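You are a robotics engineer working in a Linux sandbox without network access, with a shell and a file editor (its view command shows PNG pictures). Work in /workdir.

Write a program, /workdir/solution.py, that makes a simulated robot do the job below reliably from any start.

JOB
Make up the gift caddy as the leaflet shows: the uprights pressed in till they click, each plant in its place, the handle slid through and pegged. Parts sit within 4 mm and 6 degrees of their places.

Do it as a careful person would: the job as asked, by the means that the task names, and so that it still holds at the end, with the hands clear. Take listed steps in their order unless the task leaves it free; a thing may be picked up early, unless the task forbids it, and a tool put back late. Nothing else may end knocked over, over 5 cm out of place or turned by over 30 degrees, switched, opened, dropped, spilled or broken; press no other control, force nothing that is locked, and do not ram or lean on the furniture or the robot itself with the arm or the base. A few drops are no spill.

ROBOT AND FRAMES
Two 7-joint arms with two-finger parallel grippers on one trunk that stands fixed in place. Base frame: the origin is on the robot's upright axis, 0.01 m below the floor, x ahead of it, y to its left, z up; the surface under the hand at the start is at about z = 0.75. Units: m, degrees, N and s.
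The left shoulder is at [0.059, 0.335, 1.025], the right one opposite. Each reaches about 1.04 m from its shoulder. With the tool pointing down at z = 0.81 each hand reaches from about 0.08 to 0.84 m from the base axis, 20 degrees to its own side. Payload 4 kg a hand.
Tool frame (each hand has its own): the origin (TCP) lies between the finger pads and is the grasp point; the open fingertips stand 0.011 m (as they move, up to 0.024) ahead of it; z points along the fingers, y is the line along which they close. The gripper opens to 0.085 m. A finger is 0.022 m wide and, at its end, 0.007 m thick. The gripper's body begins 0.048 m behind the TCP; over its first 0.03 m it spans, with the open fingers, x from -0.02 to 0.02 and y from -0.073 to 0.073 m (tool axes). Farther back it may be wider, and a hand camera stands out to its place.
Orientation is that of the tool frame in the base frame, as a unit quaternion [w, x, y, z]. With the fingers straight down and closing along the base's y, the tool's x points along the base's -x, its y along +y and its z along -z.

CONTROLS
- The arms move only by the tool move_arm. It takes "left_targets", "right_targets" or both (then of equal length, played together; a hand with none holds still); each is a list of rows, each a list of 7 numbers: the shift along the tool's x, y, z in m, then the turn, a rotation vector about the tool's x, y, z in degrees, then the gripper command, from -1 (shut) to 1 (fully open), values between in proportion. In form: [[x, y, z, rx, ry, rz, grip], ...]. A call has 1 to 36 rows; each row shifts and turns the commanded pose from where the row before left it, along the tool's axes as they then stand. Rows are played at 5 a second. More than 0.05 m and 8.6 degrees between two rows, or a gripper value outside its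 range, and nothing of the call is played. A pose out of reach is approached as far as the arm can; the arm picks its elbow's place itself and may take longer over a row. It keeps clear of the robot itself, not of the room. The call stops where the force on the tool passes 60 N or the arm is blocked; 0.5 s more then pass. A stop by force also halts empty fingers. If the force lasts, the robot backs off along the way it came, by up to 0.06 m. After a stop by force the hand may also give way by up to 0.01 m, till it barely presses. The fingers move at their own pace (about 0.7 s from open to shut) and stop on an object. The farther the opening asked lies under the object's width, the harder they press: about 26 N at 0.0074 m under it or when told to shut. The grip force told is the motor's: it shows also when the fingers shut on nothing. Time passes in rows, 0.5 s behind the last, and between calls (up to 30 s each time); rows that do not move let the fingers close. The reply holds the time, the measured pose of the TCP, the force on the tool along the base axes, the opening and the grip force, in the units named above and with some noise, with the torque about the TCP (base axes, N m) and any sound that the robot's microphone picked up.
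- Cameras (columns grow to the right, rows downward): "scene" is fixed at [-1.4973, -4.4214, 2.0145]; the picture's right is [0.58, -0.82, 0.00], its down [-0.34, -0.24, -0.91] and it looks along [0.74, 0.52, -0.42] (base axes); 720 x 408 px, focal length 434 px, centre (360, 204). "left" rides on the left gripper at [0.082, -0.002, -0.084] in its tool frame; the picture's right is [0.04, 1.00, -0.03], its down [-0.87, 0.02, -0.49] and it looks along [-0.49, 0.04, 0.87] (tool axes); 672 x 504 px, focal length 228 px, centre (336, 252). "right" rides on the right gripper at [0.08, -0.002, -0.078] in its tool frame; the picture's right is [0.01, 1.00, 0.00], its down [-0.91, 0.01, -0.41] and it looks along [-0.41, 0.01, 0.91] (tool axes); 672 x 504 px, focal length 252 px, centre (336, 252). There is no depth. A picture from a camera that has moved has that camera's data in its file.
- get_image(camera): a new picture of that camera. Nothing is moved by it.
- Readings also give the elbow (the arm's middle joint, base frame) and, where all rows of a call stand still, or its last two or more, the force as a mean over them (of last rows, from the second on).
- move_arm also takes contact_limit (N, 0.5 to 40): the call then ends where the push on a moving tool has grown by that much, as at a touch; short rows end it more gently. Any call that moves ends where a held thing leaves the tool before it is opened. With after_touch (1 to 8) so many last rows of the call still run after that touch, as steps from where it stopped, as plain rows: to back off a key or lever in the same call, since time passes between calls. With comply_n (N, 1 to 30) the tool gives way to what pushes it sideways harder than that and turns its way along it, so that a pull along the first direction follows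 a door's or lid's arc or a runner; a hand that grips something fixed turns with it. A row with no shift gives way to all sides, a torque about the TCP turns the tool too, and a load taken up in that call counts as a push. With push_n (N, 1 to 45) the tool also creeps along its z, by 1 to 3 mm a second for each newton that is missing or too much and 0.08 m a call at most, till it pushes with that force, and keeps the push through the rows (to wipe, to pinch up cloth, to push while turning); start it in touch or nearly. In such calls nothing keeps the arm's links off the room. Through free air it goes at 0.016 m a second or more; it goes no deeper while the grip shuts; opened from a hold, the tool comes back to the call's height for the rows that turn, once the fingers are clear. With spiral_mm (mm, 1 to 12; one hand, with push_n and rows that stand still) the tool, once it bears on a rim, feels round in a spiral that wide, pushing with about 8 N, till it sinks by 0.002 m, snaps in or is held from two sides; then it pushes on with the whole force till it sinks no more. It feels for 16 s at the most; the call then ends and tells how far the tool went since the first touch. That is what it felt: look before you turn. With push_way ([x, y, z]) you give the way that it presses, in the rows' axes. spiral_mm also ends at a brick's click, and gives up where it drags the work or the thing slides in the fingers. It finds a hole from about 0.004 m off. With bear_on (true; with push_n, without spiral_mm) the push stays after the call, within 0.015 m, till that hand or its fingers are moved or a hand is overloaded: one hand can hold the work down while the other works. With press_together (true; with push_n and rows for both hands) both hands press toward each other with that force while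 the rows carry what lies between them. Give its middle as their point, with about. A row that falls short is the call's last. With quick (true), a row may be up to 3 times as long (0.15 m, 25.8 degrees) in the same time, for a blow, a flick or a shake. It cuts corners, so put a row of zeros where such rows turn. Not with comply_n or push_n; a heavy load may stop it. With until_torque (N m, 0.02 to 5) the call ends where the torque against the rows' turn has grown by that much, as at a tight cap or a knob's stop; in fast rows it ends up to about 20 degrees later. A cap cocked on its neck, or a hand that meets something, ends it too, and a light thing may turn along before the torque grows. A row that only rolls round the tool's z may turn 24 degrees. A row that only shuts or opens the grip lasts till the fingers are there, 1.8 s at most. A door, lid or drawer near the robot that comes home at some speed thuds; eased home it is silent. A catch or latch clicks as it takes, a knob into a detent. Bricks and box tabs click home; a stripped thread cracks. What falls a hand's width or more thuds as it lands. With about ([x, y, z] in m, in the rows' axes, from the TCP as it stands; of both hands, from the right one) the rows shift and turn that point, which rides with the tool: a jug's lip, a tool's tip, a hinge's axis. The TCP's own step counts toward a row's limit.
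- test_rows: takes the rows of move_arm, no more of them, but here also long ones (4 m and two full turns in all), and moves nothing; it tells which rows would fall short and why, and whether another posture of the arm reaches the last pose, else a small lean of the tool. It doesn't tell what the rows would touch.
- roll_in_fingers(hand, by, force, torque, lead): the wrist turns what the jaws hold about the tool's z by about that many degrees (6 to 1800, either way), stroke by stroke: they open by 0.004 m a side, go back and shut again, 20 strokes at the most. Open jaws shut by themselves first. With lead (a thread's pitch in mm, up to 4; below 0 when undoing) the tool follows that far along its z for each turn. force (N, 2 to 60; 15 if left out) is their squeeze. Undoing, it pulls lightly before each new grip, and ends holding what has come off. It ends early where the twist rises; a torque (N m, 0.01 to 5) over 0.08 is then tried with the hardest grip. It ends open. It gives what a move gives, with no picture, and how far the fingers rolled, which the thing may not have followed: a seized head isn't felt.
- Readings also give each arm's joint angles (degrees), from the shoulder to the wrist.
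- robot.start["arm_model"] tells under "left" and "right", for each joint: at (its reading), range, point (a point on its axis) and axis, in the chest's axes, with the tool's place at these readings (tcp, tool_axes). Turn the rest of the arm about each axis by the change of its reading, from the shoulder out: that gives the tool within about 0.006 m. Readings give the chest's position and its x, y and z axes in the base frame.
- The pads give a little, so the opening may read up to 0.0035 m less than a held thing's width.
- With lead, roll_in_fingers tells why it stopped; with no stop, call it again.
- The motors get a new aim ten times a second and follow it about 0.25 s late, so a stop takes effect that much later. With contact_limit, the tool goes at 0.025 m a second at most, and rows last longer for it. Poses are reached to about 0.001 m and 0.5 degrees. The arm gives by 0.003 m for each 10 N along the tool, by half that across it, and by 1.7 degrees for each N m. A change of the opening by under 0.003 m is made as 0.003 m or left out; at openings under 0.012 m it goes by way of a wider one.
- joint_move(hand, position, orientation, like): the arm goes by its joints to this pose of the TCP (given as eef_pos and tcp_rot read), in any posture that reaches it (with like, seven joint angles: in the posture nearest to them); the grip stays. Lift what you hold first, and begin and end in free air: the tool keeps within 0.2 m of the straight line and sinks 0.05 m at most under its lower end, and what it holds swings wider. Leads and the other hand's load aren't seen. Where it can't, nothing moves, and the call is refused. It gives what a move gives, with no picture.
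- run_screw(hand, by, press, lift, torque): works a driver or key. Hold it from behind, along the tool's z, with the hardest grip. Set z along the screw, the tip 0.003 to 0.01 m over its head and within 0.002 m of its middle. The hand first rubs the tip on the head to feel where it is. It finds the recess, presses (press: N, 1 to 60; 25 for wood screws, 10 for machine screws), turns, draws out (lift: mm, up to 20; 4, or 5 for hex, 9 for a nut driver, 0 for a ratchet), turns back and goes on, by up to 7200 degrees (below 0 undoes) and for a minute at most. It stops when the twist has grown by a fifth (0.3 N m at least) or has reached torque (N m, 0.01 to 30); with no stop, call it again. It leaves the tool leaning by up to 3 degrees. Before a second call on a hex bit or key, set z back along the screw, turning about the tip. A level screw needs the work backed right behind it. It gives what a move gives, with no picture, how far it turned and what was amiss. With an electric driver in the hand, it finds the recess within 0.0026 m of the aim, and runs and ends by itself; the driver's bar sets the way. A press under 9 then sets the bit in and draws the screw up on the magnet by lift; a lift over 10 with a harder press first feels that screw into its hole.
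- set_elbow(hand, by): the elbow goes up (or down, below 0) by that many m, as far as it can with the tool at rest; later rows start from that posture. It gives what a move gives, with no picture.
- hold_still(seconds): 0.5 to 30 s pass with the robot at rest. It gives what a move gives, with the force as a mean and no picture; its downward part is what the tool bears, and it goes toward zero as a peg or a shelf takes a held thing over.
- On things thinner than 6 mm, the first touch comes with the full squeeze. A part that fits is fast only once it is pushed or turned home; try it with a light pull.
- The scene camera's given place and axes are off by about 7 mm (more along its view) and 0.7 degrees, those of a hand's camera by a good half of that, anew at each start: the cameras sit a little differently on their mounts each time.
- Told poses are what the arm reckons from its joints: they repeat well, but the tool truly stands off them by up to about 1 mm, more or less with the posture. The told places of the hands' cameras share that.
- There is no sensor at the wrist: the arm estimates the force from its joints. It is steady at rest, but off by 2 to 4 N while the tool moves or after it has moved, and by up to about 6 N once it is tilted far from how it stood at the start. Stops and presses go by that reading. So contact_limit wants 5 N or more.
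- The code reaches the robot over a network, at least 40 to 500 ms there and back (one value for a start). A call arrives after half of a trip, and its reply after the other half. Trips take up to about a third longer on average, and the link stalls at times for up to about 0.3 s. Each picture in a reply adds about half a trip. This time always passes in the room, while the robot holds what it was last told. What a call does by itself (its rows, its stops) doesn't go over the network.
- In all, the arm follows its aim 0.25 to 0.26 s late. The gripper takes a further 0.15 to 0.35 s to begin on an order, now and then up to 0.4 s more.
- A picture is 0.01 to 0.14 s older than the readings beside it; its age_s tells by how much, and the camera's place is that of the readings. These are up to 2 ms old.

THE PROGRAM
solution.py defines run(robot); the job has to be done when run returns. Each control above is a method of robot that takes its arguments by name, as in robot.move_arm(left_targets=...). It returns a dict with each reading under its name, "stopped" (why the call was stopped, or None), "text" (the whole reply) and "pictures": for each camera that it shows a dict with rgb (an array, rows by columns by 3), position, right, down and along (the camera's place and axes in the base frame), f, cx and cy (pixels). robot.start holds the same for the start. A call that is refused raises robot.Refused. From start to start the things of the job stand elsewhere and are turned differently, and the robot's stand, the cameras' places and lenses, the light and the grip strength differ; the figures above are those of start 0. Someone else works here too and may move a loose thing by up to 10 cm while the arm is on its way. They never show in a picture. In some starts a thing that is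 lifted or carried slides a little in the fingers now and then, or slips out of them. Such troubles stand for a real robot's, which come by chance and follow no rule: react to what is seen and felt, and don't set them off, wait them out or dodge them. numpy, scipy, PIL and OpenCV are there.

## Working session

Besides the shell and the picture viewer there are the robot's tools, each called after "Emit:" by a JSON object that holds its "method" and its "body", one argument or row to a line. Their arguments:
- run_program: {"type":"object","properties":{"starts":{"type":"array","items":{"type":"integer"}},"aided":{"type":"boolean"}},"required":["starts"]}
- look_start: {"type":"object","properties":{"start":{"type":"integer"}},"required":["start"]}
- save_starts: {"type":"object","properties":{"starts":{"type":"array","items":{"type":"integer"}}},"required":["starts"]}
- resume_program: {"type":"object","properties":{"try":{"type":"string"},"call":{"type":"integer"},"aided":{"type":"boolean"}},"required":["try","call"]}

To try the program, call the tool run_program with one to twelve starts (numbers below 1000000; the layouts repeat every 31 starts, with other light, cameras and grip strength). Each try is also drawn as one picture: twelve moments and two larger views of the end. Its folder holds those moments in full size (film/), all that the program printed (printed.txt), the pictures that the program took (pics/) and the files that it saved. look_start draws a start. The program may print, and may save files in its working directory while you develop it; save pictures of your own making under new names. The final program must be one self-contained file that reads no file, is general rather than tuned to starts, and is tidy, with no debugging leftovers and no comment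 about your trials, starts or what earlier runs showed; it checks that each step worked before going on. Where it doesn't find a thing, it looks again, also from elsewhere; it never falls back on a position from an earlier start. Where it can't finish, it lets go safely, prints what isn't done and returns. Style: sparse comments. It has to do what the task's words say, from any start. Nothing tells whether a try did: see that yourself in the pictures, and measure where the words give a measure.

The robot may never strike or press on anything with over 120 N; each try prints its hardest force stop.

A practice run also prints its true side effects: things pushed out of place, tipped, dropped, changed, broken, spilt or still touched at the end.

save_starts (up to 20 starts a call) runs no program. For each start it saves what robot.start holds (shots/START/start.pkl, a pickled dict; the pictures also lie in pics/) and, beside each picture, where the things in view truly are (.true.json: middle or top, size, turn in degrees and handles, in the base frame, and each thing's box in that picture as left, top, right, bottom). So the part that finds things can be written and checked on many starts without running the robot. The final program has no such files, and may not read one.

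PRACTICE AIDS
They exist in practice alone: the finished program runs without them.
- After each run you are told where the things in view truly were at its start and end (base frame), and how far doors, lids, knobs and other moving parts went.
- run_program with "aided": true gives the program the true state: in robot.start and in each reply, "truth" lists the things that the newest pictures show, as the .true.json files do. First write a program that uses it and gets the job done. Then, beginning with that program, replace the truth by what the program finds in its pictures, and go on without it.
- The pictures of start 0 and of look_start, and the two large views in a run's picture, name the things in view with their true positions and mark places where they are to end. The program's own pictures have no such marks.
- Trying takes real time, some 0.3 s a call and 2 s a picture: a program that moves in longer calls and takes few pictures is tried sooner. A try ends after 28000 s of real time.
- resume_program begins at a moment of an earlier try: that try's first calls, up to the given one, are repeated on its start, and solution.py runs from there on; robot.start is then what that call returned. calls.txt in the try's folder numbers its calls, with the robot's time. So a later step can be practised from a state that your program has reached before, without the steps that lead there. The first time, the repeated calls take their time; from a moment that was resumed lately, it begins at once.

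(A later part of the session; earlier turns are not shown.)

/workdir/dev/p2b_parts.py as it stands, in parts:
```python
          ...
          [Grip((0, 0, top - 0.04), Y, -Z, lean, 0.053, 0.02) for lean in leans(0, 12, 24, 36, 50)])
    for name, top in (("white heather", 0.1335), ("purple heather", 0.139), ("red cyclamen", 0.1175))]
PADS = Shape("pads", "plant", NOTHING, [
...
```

View /tmp/m.png

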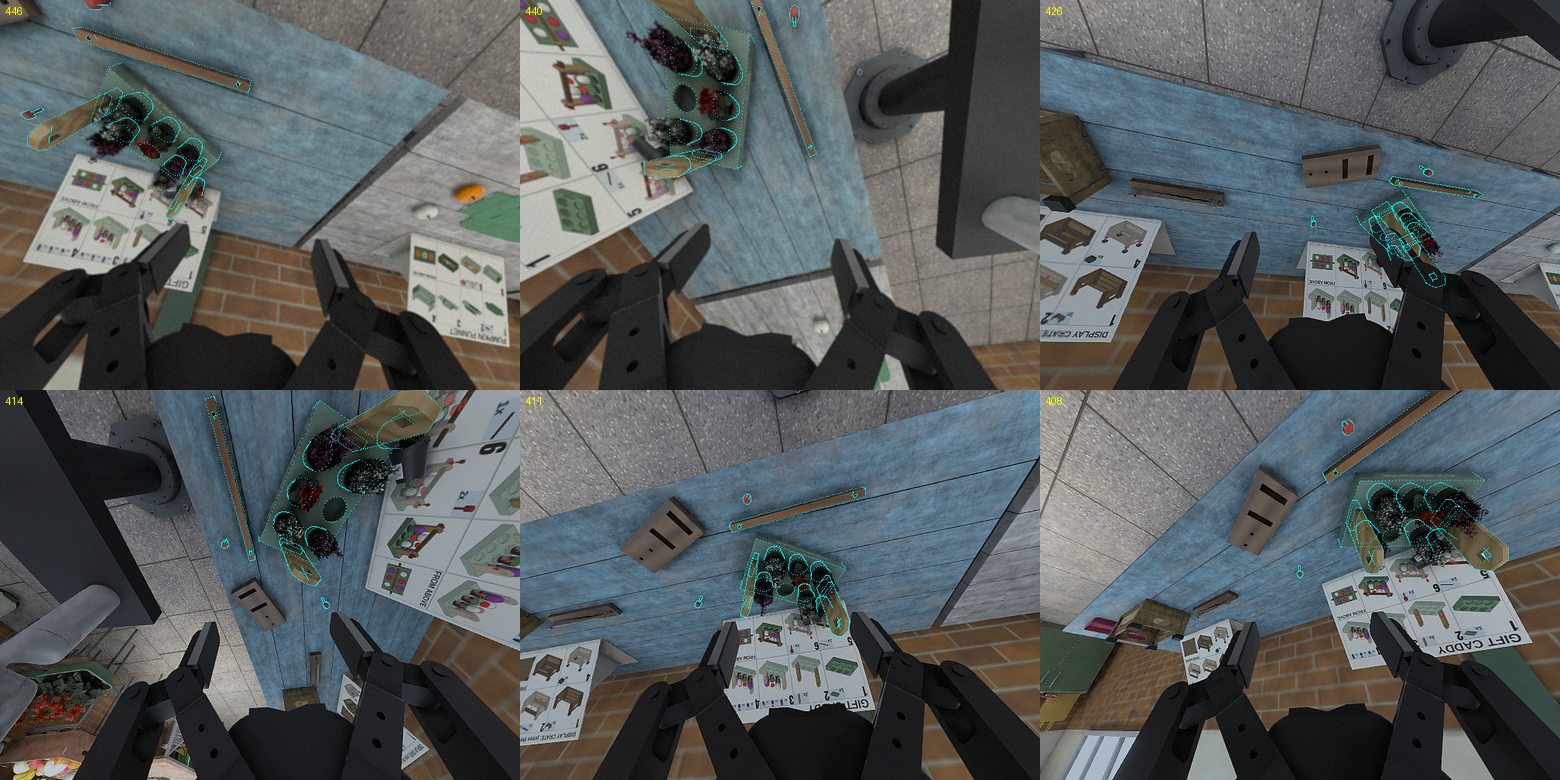

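```bash
cd /workdir/runs && for k in 1 9 5; do echo == $k; grep " T \|\*" 022_start$k/log.txt | sed 's/the commanded pose.*one//; s/ heather//; s/ cyclamen//; s/move_arm stopped in //; s/(left hand): the held thing//' | cut -c1-130 | head -30; done; grep -h " grip " 023_start8/log.txt | tr '\n' ';'
```

```text
== 1
60 137 T bed purple 12 [51.5 51.5 51.5 51.5 51.5 51.5 51.5] F 7.6 tilt 0 1 slip -1 turn -22 -20 
72 165 T shut purple -24 [46.5 46.5 46.5 46.5 46.5] F 0 tilt 4 4 slip 8.527e-14 turn -16 -18 
90 201 T bed red 12 [53.6 53.6 53.6 53.6 53.6 53.6 53.6] F 6.7 tilt 0 0 slip 1 turn 125 125 
102 226 T shut red -24 [50.8 48.1 46.0 46.0 46.0] F 0 tilt 1 14 slip 27 turn 52 54 
119 257 T bedshut white 12 [46.0 46.0 46.0 46.0 46.0 46.0 46.0] F 4.9 tilt 0 0 slip 1 turn -165 -167 
132 288  * row 7  left the tool; 
132 288 T shut purple -36 [46.5 46.5 46.5 46.5 32.9] F 0 tilt 0 83 slip 70 turn -20 -43 LOST
147 317 T bedshut purple -36 [48.8 48.8 48.8 48.8 48.8 48.8 48.8] F 3.6 tilt 0 0 slip 8.527e-14 turn -18 -18 
164 346 T bed white -36 [52.4 52.4 52.4 52.4 52.4 52.4 52.4] F 3.5 tilt 0 1 slip 1 turn -145 -145 
177 379 T shut red 0 [48.3 48.3 48.3 48.3 48.3] F 0 tilt 2 2 slip 8.527e-14 turn 125 126 
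193 413 T bedshut red 12 [44.4 44.9 44.9 44.9 44.9 44.9 44.9] F 10.4 tilt 0 1 slip 1 turn 51 47 
211 444 T bed white 24 [46.0 46.0 46.0 46.0 46.0 45.3 45.3] F 6.2 tilt 0 4 slip 3 turn -167 -176 
232 492 T bed purple 36 [51.5 51.5 51.5 51.5 51.5 51.5 51.5] F 5.7 tilt 0 0 slip -1 turn -18 -19 
245 521  * row 3  left the tool; 
245 521 T shut white -24 [53.1 53.1 53.1 52.9 0.0] F 0 tilt 0 1 slip 30 turn -145 -135 LOST
261 553 T bedshut red -36 [46.0 46.0 46.0 46.0 46.0 46.0 45.3] F 7.4 tilt 2 4 slip 1 turn 126 134 
279 591 T bed red -12 [53.6 53.6 53.6 53.6 53.6 53.6 53.6] F 5.9 tilt 0 1 slip 1 turn 47 46 
291 625  * row 13  left the tool; 
291 625 T shut white -24 [52.9 52.9 52.9 52.9 39.1] F 0 tilt 0 15 slip 26 turn -174 153 LOST
311 664 T bedshut white -24 [52.4 52.4 52.4 52.4 52.4 52.4 52.4] F 7.6 tilt 0 0 slip 2 turn -132 -132 
331 704 T bed red 0 [47.1 47.1 47.1 47.1 47.1 47.1 47.1] F 7.4 tilt 1 1 slip 1 turn 137 140 
343 736 T shut red 0 [53.6 53.6 53.1 52.4 52.4] F 0 tilt 0 3 slip 8.527e-14 turn 47 48 
358 763  * row 7  left the tool; 
358 763 T bedshut white 24 [53.6 53.6 53.6 53.6 53.6 0.0 0.0] F 4.5 tilt 0 83 slip 68 turn 152 -121 LOST
== 9
61 139 T bed purple -24 [55.0 55.0 55.0 55.0 55.0 55.0 55.0] F 3 tilt 0 0 slip 8.527e-14 turn 75 75 
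76 172 T shut purple -36 [55.7 55.7 55.7 55.7 55.7] F 0 tilt 0 0 slip 8.527e-14 turn 178 178 
93 208 T bedshut white 24 [49.3 49.3 49.3 49.3 49.3 49.3 48.3] F 5.3 tilt 0 2 slip 2 turn 177 172 
112 244  * row 9  left the tool; 
112 244 T bed white 12 [47.4 47.4 47.4 47.4 47.4 42.9 42.9] F 4.6 tilt 0 7 slip 28 turn 154 158 LOST
123 268 T shut red 12 [52.5 52.5 52.5 52.5 52.5] F 0 tilt 0 0 slip 8.527e-14 turn 71 71 
135 294 T shut purple 12 [49.6 49.6 48.0 48.0 48.0] F 0 tilt 2 6 slip 2 turn 75 79 
151 326  * row 14  left the tool; 
151 326 T bedshut purple 24 [54.7 54.7 54.7 54.7 53.1 53.1 22.1] F 5.3 tilt 1 0 slip 30 turn 178 -152 LOST
169 362 T bed white 36 [50.6 50.6 50.6 50.6 50.6 50.6 50.6] F 5.8 tilt 0 0 slip 8.527e-14 turn 172 172 
182 392 T shut white -36 [50.9 50.9 50.9 50.9 50.9] F 0 tilt 1 1 slip 1 turn 161 159 
198 428 T bedshut red 24 [51.2 51.2 51.2 51.2 51.2 51.2 51.2] F 8.8 tilt 0 0 slip -1 turn 71 71 
214 470 T bedshut purple 12 [54.4 54.4 54.4 54.4 54.4 54.4 54.4] F 5.2 tilt 0 0 slip 8.527e-14 turn 79 79 
233 511 T bed purple 36 [52.5 52.5 52.5 52.5 52.5 52.5 52.5] F 5.6 tilt 0 0 slip 1 turn -150 -150 
246 547 T shut white -12 [55.7 55.7 54.4 54.4 54.4] F 0 tilt 0 1 slip 8.527e-14 turn 172 176 
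261 576  * row 5  left the tool; 
261 576 T bedshut white -24 [56.0 56.0 56.0 56.0 32.6 32.6 32.6] F 5.2 tilt 0 1 slip 30 turn 159 116 LOST
279 617 T bed red -36 [50.6 50.6 50.6 50.6 50.6 50.6 50.6] F 6.8 tilt 0 0 slip 2 turn 72 71 
298 668 T bed purple 0 [49.6 49.6 49.6 49.6 49.6 49.6 49.6] F 4.1 tilt 2 2 slip -1 turn 79 79 
309 694  * row 14  left the tool; 
309 694 T shut purple -24 [49.3 41.6 19.8 19.8 19.8] F 0 tilt 3 11 slip 28 turn -150 -135 LOST
325 730 T bedshut white 24 [50.9 50.9 50.9 50.9 50.9 50.9 50.9] F 5.2 tilt 0 1 slip 8.527e-14 turn 175 174 
344 766 T bed white -24 [50.9 50.9 50.9 50.9 50.9 50.9 50.9] F 8.3 tilt 1 2 slip 1 turn 116 114 
357 794 T shut red 12 [50.6 50.6 50.6 50.6 50.6] F 0 tilt 0 0 slip 8.527e-14 turn 71 71 
374 833 T bedshut red -24 [49.9 49.9 49.9 49.9 49.9 49.9 49.9] F 6.7 tilt 0 1 slip 2 turn -81 -82 
== 5
60 150 T bed purple 12 [55.1 55.1 54.7 54.7 55.1 54.7 54.7] F 6.5 tilt 0 1 slip 1 turn 60 60 
72 187 T shut white -12 [45.6 45.6 45.6 45.9 45.9] F 0 tilt 1 1 slip -1 turn 137 137 
88 223 T bedshut red 12 [56.1 56.1 56.1 56.1 56.1 56.1 56.1] F 7.3 tilt 1 1 slip 2 turn -98 -98 
106 258 T bed purple 36 [55.8 55.8 55.8 55.8 55.8 55.8 55.8] F 4.8 tilt 0 0 slip 8.527e-14 turn 52 52 
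119 292 T shut white 24 [50.7 50.7 50.7 50.7 50.7] F 0 tilt 1 1 slip -1 turn 109 108 
135 324 T bedshut red -12 [50.3 50.3 50.3 50.3 50.3 50.3 50.3] F 7.4 tilt 0 0 slip 8.527e-14 turn 10 10 
148 355 T shut purple -36 [55.1 55.1 55.1 55.1 54.7] F 0 tilt 0 0 slip 8.527e-14 turn 60 60 
165 388 T bedshut white 0 [49.0 49.0 49.0 49.0 49.0 49.0 49.0] F 4.1 tilt 0 0 slip 8.527e-14 turn 138 139 
182 420 T bed red 12 [58.5 58.5 58.5 58.5 58.5 58.5 58.5] F 5.8 tilt 0 0 slip 1 turn -98 -97 
195 452 T shut purple 36 [55.8 55.8 55.8 55.8 55.8] F 0 tilt 0 0 slip -1 turn 51 51 
212 491 T bedshut white -24 [56.4 56.4 56.4 56.4 56.4 56.4 56.4] F 6 tilt 0 0 slip 8.527e-14 turn 108 108 
230 530 T bed red 36 [55.8 55.8 55.8 54.7 55.1 55.1 55.1] F 8.3 tilt 0 1 slip 8.527e-14 turn 10 11 
247 568 T bedshut purple 24 [51.3 51.3 51.3 51.3 51.3 51.3 51.3] F 6 tilt 1 1 slip 8.527e-14 turn 60 61 
265 603 T bed white 0 [56.8 56.8 56.8 56.8 56.8 56.8 56.8] F 4.7 tilt 0 0 slip 8.527e-14 turn 139 139 
278 638 T shut red 24 [56.1 56.1 56.1 56.1 56.1] F 0 tilt 0 0 slip 1 turn -97 -98 
295 678 T bedshut purple 24 [56.1 56.1 56.1 56.1 56.1 56.1 56.1] F 4.4 tilt 0 0 slip -1 turn 51 51 
313 718 T bed white -24 [56.1 56.1 56.1 56.1 56.1 56.1 56.1] F 4.3 tilt 0 0 slip -1 turn 108 107 
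326 753 T shut red -24 [54.7 54.1 54.1 54.4 54.4] F 0 tilt 1 2 slip 2 turn 11 12 
344 787 T bed purple -12 [49.6 49.6 49.6 49.6 49.6 49.6 49.6] F 7.3 tilt 0 0 slip 8.527e-14 turn 61 60 
356 814 T shut white 0 [56.4 56.4 56.4 56.4 56.4] F 0 tilt 0 0 slip 8.527e-14 turn 139 139 
373 850 T bedshut red 36 [53.0 53.0 53.0 53.0 53.0 53.0 53.0] F 14.7 tilt 0 0 slip 8.527e-14 turn -98 -98 
391 885 T bed purple 0 [56.4 56.4 56.4 56.4 56.4 56.4 56.4] F 5.4 tilt 0 0 slip 8.527e-14 turn 51 51 
403 913 T shut white 24 [52.7 52.7 52.7 52.7 52.7] F 0 tilt 0 1 slip 1 turn 107 107 
419 944 T bedshut red 12 [56.1 56.1 56.1 56.1 56.1 56.1 56.1] F 9.8 tilt 1 1 slip 1 turn 12 12 
53 156 grip 12 12.12 29.5;85 217 grip 12 12.12 30.1;160 358 grip 50.1 53.53 15.4;190 422 grip 50.7 53.53 16.5;220 477 grip 51.3 53.53 17;253 547 grip 53.1 53.53 17;284 612 grip 55.2 53.53 21.7;321 687 grip 48.9 53.53 15.8;347 734 grip 15.9 16.16 29.4;401 855 grip 15.6 16.16 30.1;447 944 grip 15.6 16.16 30.1;
```

```bash
cd /workdir/dev; ls; wc -l p*.py debug.py; cat build.sh
```

```text
ba.py
bak
build.sh
debug.py
draw.py
e1.py
e10.py
e11.py
e12.py
e2.py
e3.py
e4.py
e5.py
e6.py
e7.py
e8.py
e9.py
ed.py
fake.py
load.py
m2.py
meas.py
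mont.py
p1_geom.py
p2_vision.py
p2b_parts.py
p3_arm.py
p4_scene.py
p5_plan.py
p6_job.py
par.sh
show.py
t1.py
t_cal.py
t_col.py
t_find.py
t_find2.py
t_fing.py
t_fing2.py
t_fing3.py
t_mask.py
t_peg.py
t_plan.py
t_q.py
t_route.py
t_scene.py
t_sift.py
t_slice.py
tab.py
tab.txt
x_base.py
   277 p1_geom.py
   114 p2_vision.py
   389 p2b_parts.py
   196 p3_arm.py
   267 p4_scene.py
   274 p5_plan.py
   431 p6_job.py
    70 debug.py
  2018 total
#!/bin/bash
cd /workdir/dev
cat p1_geom.py p2_vision.py p2b_parts.py p3_arm.py p4_scene.py p5_plan.py p6_job.py "$@" > ../solution.py
python -c "import ast;ast.parse(open('../solution.py').read())" && wc -l ../solution.py
```

```bash
cd /workdir/dev; cat p1_geom.py p2_vision.py
```

```text
"""Makes up the gift caddy: uprights, plants, handle bar and pegs."""
import itertools
from copy import copy
from functools import cached_property, lru_cache

import cv2
import numpy as np
from scipy import ndimage
from scipy.sparse.csgraph import dijkstra
from scipy.spatial.transform import Rotation

HANDS = ("left", "right")
SIDE = {"left": 1, "right": -1}
OTHER = {"left": "right", "right": "left"}
X, Y, Z = np.eye(3)
OPEN = 0.085


# ---------------------------------------------------------------- geometry

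def unit(v):
    v = np.asarray(v, float)
    return v / (np.linalg.norm(v, axis=-1, keepdims=True) + 1e-12)


def dist(a, b=0.0):
    return float(np.linalg.norm(np.subtract(a, b)))


def turn(axis, degrees):
    return Rotation.from_rotvec(np.multiply(axis, degrees), degrees=True).as_matrix()


def rotvec(R):
    return Rotation.from_matrix(R).as_rotvec(degrees=True)


def frame(p=(0, 0, 0), R=np.eye(3)):
    T = np.eye(4)
    T[:3, :3], T[:3, 3] = R, p
    return T


def inv(T):
    return frame(-T[:3, :3].T @ T[:3, 3], T[:3, :3].T)


def carry(T, points):
    return np.asarray(points) @ T[:3, :3].T + T[:3, 3]


def shifted(T, by):
    return T + np.einsum("...i,j->...ij", np.pad(by, [(0, 0)] * (np.ndim(by) - 1) + [(0, 1)]), (0, 0, 0, 1))


def heading(v):
    return float(np.degrees(np.arctan2(v[1], v[0])))


def level(degrees):
    return turn(Z, degrees)[:, 0]


def angle(a, b):
    return np.degrees(np.arccos(np.clip(np.sum(unit(a) * unit(b), -1), -1, 1)))


def swing(a, b):
    """The least rotation that takes direction a to b."""
    axis = np.cross(a, b)
    return turn(unit(axis) if dist(axis) > 1e-9 else unit(np.cross(a, (0.3, 0.5, 0.8))), angle(a, b))


def tool_down(yaw, pitch=0.0):
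    return turn(Z, yaw) @ turn(Y, -pitch) @ np.diag([-1.0, 1.0, -1.0])


class Solid:
    """A union of rounded boxes and of drums (cylinders about their z)."""

    def __init__(self, centre, axes, half, radius, drum=None):
        self.centre, self.axes = np.reshape(centre, (-1, 3)), np.reshape(axes, (-1, 3, 3))
        self.half, self.radius = np.reshape(half, (-1, 3)), np.reshape(radius, -1)
        self.drum = np.zeros(len(self.radius), bool) if drum is None else np.reshape(drum, -1)

    def __add__(self, other):
        return Solid(*(np.concatenate([a, b]) for a, b in zip(vars(self).values(), vars(other).values())))

    def at(self, T, scale=1.0):
        return Solid(carry(T, self.centre * scale), T[:3, :3] @ self.axes, self.half * scale, self.radius * scale, self.drum)

    def each(self):
        return zip(*vars(self).values())

    def distance(self, points, beyond=0.1):
        flat = np.reshape(points, (-1, 3))
        best = np.full(len(flat), beyond)
        for c, R, h, r, drum in self.each():
            span = np.abs(R) @ h + r + beyond
            near = np.flatnonzero(np.abs(flat[:, 2] - c[2]) < span[2])
            near = near[(np.abs(flat[near, 0] - c[0]) < span[0]) & (np.abs(flat[near, 1] - c[1]) < span[1])]
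            q = np.abs((flat[near] - c) @ R)
            q = np.c_[np.hypot(q[:, 0], q[:, 1]), q[:, 2]] - h[1:] if drum else q - h
            d = np.sqrt((np.maximum(q, 0) ** 2).sum(1)) + np.minimum(q.max(1, initial=-1), 0) - r
            best[near] = np.minimum(best[near], d)
        return best.reshape(np.shape(points)[:-1])

    def hides(self, eye, points, pad=0.0):
        rays = np.reshape(points, (-1, 3)) - eye
        hidden = np.zeros(len(rays), bool)
        for c, R, h, r, drum in self.each() if len(rays) else ():
            o, d = (eye - c) @ R, rays @ R + 1e-12
            a, b = (-h - r - pad - o) / d, (h + r + pad - o) / d
            enter, leave = np.minimum(a, b).max(1), np.maximum(a, b).min(1)
            hit = (enter < leave) & (enter > 0) & (enter < 1)
            if drum or not h[:2].any():
                t = np.clip(-(d[:, :2] @ o[:2]) / (d[:, :2] ** 2).sum(1), enter, np.minimum(leave, 1))
                hit &= np.linalg.norm(o[:2] + t[:, None] * d[:, :2], axis=1) < h[0] + r + pad
            hidden |= hit
        return hidden.reshape(np.shape(points)[:-1])

    def balls(self, step=0.012):
        """Points along the edges, each with its part's radius."""
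        points, radii = [], []
        for c, R, h, r, drum in self.each():
            ticks = [np.linspace(-e, e, int(np.ceil(2 * e / max(step, 0.6 * r))) + 1) for e in h]
            grid = np.array(list(itertools.product(*ticks)))
            grid = grid[(np.abs(grid) >= h - 1e-9).sum(1) >= 2]
            if drum:
                grid[:, :2] = unit(grid[:, :2]) * h[0]
            points.append(grid @ R.T + c)
            radii.append(np.full(len(grid), r))
        return np.concatenate(points), np.concatenate(radii)


NOTHING = Solid([], [], [], [])


def box(low, high, radius=0.0):
    low, high = np.array(low, float), np.array(high, float)
    return Solid((low + high) / 2, np.eye(3), np.abs(high - low) / 2, radius)


def rod(a, b, radius):
    return Solid(np.add(a, b) / 2, swing(Z, np.subtract(b, a)), (0, 0, dist(a, b) / 2), radius)


def drum(radius, low, high):
    return Solid((0, 0, (low + high) / 2), np.eye(3), (radius, radius, (high - low) / 2), 0.0, True)


def union(solids):
    return sum(solids, NOTHING)


# ---------------------------------------------------------------- the robot's shape and reach

def fingertip(width):
    return float(np.interp(width, [0, 0.03, 0.05, 0.064, 0.075, 0.085], [0.024, 0.0235, 0.021, 0.018, 0.015, 0.011]))


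@lru_cache(None)
def fingers(mm):
    w, tip = mm / 2000, fingertip(mm / 1000)
    joint = np.array([np.interp(mm, [0, 30, 64, 85], v) for v in
                      ([0.054, 0.058, 0.062, 0.064], [-0.062, -0.070, -0.082, -0.090])])
    parts = [box((-0.02, -0.031, -0.095), (0.02, 0.031, -0.048))]
    for s in (1, -1):
        def link(a, b, half_x, half_y):
            a, b = np.array([0, s * a[0], a[1]]), np.array([0, s * b[0], b[1]])
            z = unit(b - a)
            return Solid((a + b) / 2, np.c_[X, np.cross(z, X), z], (half_x, half_y, dist(a, b) / 2 + 0.006), 0.0)
        parts += [box((-0.011, s * w, tip - 0.006), (0.011, s * (w + 0.0075), tip)),
                  box((-0.011, s * w, tip - 0.04), (0.011, s * (w + 0.012), tip - 0.006)),
                  link((w + 0.024, tip - 0.049), joint, 0.0135, 0.007),
                  link((w + 0.009, tip - 0.044), (0.0127, -0.083), 0.0195, 0.006)]
    return union(parts)


HAND_BODY = rod((0, 0, -0.122), (0, 0, -0.27), 0.039)
HAND_CAMERAS = (box((0.07, -0.014, -0.11), (0.092, 0.014, -0.086), 0.01) + rod((0.04, 0, -0.12), (0.07, 0, -0.11), 0.01)
                + box((0.04, -0.036, -0.158), (0.068, 0.036, -0.138), 0.011))


@lru_cache(None)
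def hand_balls(mm, step=0.012):
    return (fingers(mm) + HAND_BODY + HAND_CAMERAS + rod((0, 0, -0.3), (0, 0, -0.32), 0.056)).balls(step)


def hand_solid(width):
    return fingers(round(width * 1000)) + HAND_BODY


UPPER_ARM, FOREARM, WRIST_TO_TCP = 0.420, 0.3135, 0.3095
JOINT_LOW = np.array([-175, -126, -175, 12, -175, -117, -175.0])
JOINT_HIGH = np.array([175, 126, 175, 145, 175, 117, 175.0])
FLANGE = np.diag([-1.0, -1.0, 1.0])


def zyz(a, b, c):
    angles = np.stack(np.broadcast_arrays(a, b, c), -1)
    return Rotation.from_euler("ZYZ", angles.reshape(-1, 3), degrees=True).as_matrix().reshape(angles.shape + (3,))


def zyz_angles(R, branch):
    a = np.arctan2(branch * R[..., 1, 2], branch * R[..., 0, 2])
    c = np.arctan2(branch * R[..., 2, 1], -branch * R[..., 2, 0])
    return np.degrees(a), branch * np.degrees(np.arccos(np.clip(R[..., 2, 2], -1, 1))), np.degrees(c)


class Chain:
    """An arm as a ball shoulder, an elbow and a ball wrist. A style is (elbow swivel, wrist branch)."""
    STYLES = np.array(list(itertools.product((-35, -20, -5, 10, 25, 40, 55, 70), (1, -1))), float)

    def __init__(self, side, shoulder):
        self.side, self.shoulder = side, shoulder

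    def forward(self, q):
        """Tool poses, elbows and wrists."""
        q, s = np.moveaxis(np.asarray(q, float), -1, 0), self.side
        upper = zyz(-s * q[0], q[1], s * q[2])
        fore = upper @ zyz(0.0, q[3], 0.0)
        R = fore @ zyz(s * q[4], q[5], s * q[6]) @ FLANGE
        elbow = self.shoulder + UPPER_ARM * upper[..., 2]
        wrist = elbow + FOREARM * fore[..., 2]
        T = np.zeros(R.shape[:-2] + (4, 4))
        T[..., :3, :3], T[..., :3, 3], T[..., 3, 3] = R, wrist + WRIST_TO_TCP * R[..., 2], 1
        return T, elbow, wrist

    def inverse(self, T, style):
        """Joint angles; the elbow's is zero where the pose is out of reach."""
        reach = T[..., :3, 3] - WRIST_TO_TCP * T[..., :3, 2] - self.shoulder
        d = np.clip(np.linalg.norm(reach, axis=-1, keepdims=True), 0.12, UPPER_ARM + FOREARM - 1e-6)
        u, swivel = unit(reach), np.radians(style[..., :1])
        up = unit(Z - u * u[..., 2:])
        out = np.cos(swivel) * up + np.sin(swivel) * self.side * np.cross(up, u)
        along = (UPPER_ARM ** 2 - FOREARM ** 2 + d ** 2) / (2 * d)
        z = (u * along + out * np.sqrt(np.maximum(UPPER_ARM ** 2 - along ** 2, 0))) / UPPER_ARM
        y = np.cross(out, u)
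        upper = np.stack([np.cross(y, z), y, z], -1)
        j4 = np.degrees(np.arccos((d[..., 0] ** 2 - UPPER_ARM ** 2 - FOREARM ** 2) / (2 * UPPER_ARM * FOREARM)))
        j1, j2, j3 = zyz_angles(upper, 1)
        fore = upper @ zyz(0.0, j4, 0.0)
        j5, j6, j7 = zyz_angles(np.swapaxes(fore, -1, -2) @ T[..., :3, :3] @ FLANGE, style[..., 1])
        s = self.side
        return np.stack(np.broadcast_arrays(-s * j1, j2, s * j3, j4, s * j5, j6, s * j7), -1)

    def ease(self, q):
        """1 for a posture well clear of the joints' ends and of lock-ups, below 0 for one that won't do."""
        room = (np.minimum(q - JOINT_LOW, JOINT_HIGH - q) - (10, 5, 10, 6, 10, 4, 10)) / (25, 20, 25, 20, 25, 12, 25)
        locks = (np.abs(q[..., [1, 5]]) - 10) / 14
        return np.minimum(np.minimum(room.min(-1), locks.min(-1)), 1.0)

    def styles(self, ways):
        """For each way (a row of poses) and each style: the joint angles along it, and what that stance is worth."""
        q = self.inverse(ways[:, None], self.STYLES[:, None])
        ease = self.ease(q).min(2)
        ease[np.abs(np.diff(q, axis=2)).max((2, 3), initial=0) > 60] = -1
        worth = ease - np.abs(self.STYLES[:, 0] - 10) / 120 - np.abs(q[:, :, 0, [0, 2, 4]]).sum(2) / 700
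        return q, np.where(ease > 0, worth, -np.inf)

    def balls(self, elbow, wrist):
        t = np.linspace(0, 1, 7)[:, None]
        elbow, wrist = elbow[..., None, :], wrist[..., None, :]
        points = np.concatenate([wrist + t * (elbow - wrist), elbow + t[1:5] * (self.shoulder - elbow)], axis=-2)
        return points, np.full(11, 0.056)


def blend(A, B, step=0.04, degrees=7.0):
    """Poses on the straight way from A (left out) to B."""
    spin = rotvec(A[:3, :3].T @ B[:3, :3])
    n = int(max(dist(A[:3, 3], B[:3, 3]) / step, dist(spin) / degrees)) + 1
    t = np.arange(1, n + 1)[:, None] / n
    poses = np.tile(np.eye(4), (n, 1, 1))
    poses[:, :3, :3] = A[:3, :3] @ Rotation.from_rotvec(t * spin, degrees=True).as_matrix()
    poses[:, :3, 3] = A[:3, 3] + t * (B[:3, 3] - A[:3, 3])
    return poses


# ---------------------------------------------------------------- pictures

class Lens:
    """What is learnt about a hand camera: the error of its mount, its colour cast and the bench's brightness."""

    def __init__(self):
        self.correction, self.cast = np.eye(4), np.zeros(3, np.float32)


def ramp(x, low, high):
    return np.clip((x - low) / (high - low), 0, 1).astype(np.float32)


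def tones(rgb):
    """Redness and blueness against green, and brightness, all as logarithms."""
    c = np.log(rgb.astype(np.float32) + 4)
    return np.stack([c[..., 0] - c[..., 1], c[..., 2] - c[..., 1], c.mean(-1)], -1)


class View:
    """A picture with its camera. `blind` is what of the robot may stand in its way."""

    def __init__(self, lens, picture, told, tool, blind):
        self.lens, self.told, self.tool, self.blind = lens, told, tool, blind
        self.rgb = np.asarray(picture["rgb"], np.uint8)
        self.f, self.centre = float(picture["f"]), np.array([picture["cx"], picture["cy"]]) - 0.5
        self.size = np.array(self.rgb.shape[1::-1])

    @property
    def camera(self):
        return self.told @ self.lens.correction

    @property
    def eye(self):
        return self.camera[:3, 3]

    def project(self, points):
        q = carry(inv(self.camera), points)
        return np.where(q[..., 2:] > 0.02, q[..., :2] / np.maximum(q[..., 2:], 0.02) * self.f + self.centre, -999.0)

    def rays(self, pixels):
        flat = (pixels - self.centre) / self.f
        return unit(np.concatenate([flat, np.ones_like(flat[..., :1])], -1)) @ self.camera[:3, :3].T

    def on_level(self, pixels, z):
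        rays = self.rays(pixels)
        return self.eye + rays * (z - self.eye[2]) / np.minimum(rays[..., 2:], -1e-3)

    def framed(self, pixels, margin=3):
        return ((pixels > margin) & (pixels < self.size - 1 - margin)).all(-1)

    @cached_property
    def clear(self):
        """1 where the robot is not in the picture."""
        u, v = np.meshgrid(*(np.arange(1.5, n, 4) for n in self.size))
        free = ~self.blind.hides(self.eye, self.on_level(np.stack([u, v], -1), 0.7), 0.002)
        return cv2.erode(cv2.resize(free.astype(np.float32), tuple(self.size)), np.ones((3, 3)))

    @cached_property
    def smooth(self):
        return cv2.GaussianBlur(self.rgb.astype(np.float32), (0, 0), 0.7)

    @cached_property
    def masks(self):
        """How much each pixel looks like each kind of stuff, from 0 to 1."""
        a, b, light = np.moveaxis(tones(self.smooth) - self.lens.cast, -1, 0)
        gloom = cv2.morphologyEx(light, cv2.MORPH_OPEN, np.ones((7, 7)))
        lit = ramp(light, -1.2, -0.9)
        red = ramp(a, 0.38, 0.55) * ramp(a - b, 0.25, 0.4) * lit
        wood = ramp(a - b, 0.1, 0.2) * ramp(a, -0.05, 0.03) * lit * (1 - red)
        green = ramp(-a, 0.06, 0.13) * ramp(-b, -0.03, 0.03) * ramp(gloom, -1.1, -0.8)
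        bench = ramp(b - a, 0.08, 0.16) * ramp(b, -0.03, 0.03) * ramp(gloom, -0.65, -0.4)
        pale = ramp(np.hypot(a, b), 0.13, 0.08) * ramp(gloom, -0.4, -0.2)
        bloom = ramp(a, 0.15, 0.3) * ramp(b, -0.02, 0.1)
        plant = np.maximum(ramp(gloom, -0.45, -0.7) * (1 - wood) * (1 - green), np.maximum(red, bloom))
        return dict(red=red, wood=wood, green=green, bench=bench, pale=pale, plant=plant, paper=pale * ramp(light, 0.15, 0.35))


def sample(image, pixels):
    flat = np.reshape(pixels, (-1, 2)).astype(np.float32)
    maps = np.pad(flat, ((0, 1024 - len(flat) % 1024), (0, 0))).reshape(-1, 1024, 2)
    values = cv2.remap(image, maps, None, cv2.INTER_LINEAR).reshape((-1,) + image.shape[2:])
    return values[:len(flat)].reshape(np.shape(pixels)[:-1] + image.shape[2:])


def ground(low, high, step, z):
    """A grid of points on a level; x runs down its rows."""
    x, y = np.meshgrid(np.arange(low[0], high[0], step), np.arange(low[1], high[1], step), indexing="ij")
    return np.stack([x, y, np.full_like(x, z)], -1)


def crossing(eyes, rays):
    """The points nearest to bundles of rays (axis -2 runs over a bundle)."""
    across = np.eye(3) - rays[..., :, None] * rays[..., None, :]
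    return np.linalg.solve(across.sum(-3) + 1e-9 * np.eye(3), (across @ eyes[..., None]).sum(-3))[..., 0]


BENCH, WIDE, WALL = ((0.28, -0.85), (0.96, 0.58)), ((0.24, -0.95), (1.04, 0.75)), 1.04


def balance(views, table):
    """Finds each camera's cast from the palest things, and its brightness from the bench."""
    for lens in dict.fromkeys(v.lens for v in views):
        own = [v for v in views if v.lens is lens]
        pixels = np.concatenate([cv2.blur(v.rgb, (3, 3))[::4, ::4].reshape(-1, 3) for v in own])
        pale = tones(pixels[pixels.max(1) < 250])
        pale = pale[pale[:, 2] > np.percentile(pale[:, 2], 93)]
        grid = ground((0.42, -0.65), (0.8, 0.4), 0.01, table)
        bench = np.concatenate([sample(v.rgb, v.project(grid))[sample(v.clear, v.project(grid)) > 0.9] for v in own])
        bench = tones(bench) - np.median(pale, 0) * (1, 1, 0)
        blue = bench[:, 1] - bench[:, 0] >= np.percentile(bench[:, 1] - bench[:, 0], 55)
        lens.cast = np.r_[np.median(pale, 0)[:2], np.median(bench[blue, 2])].astype(np.float32)
```

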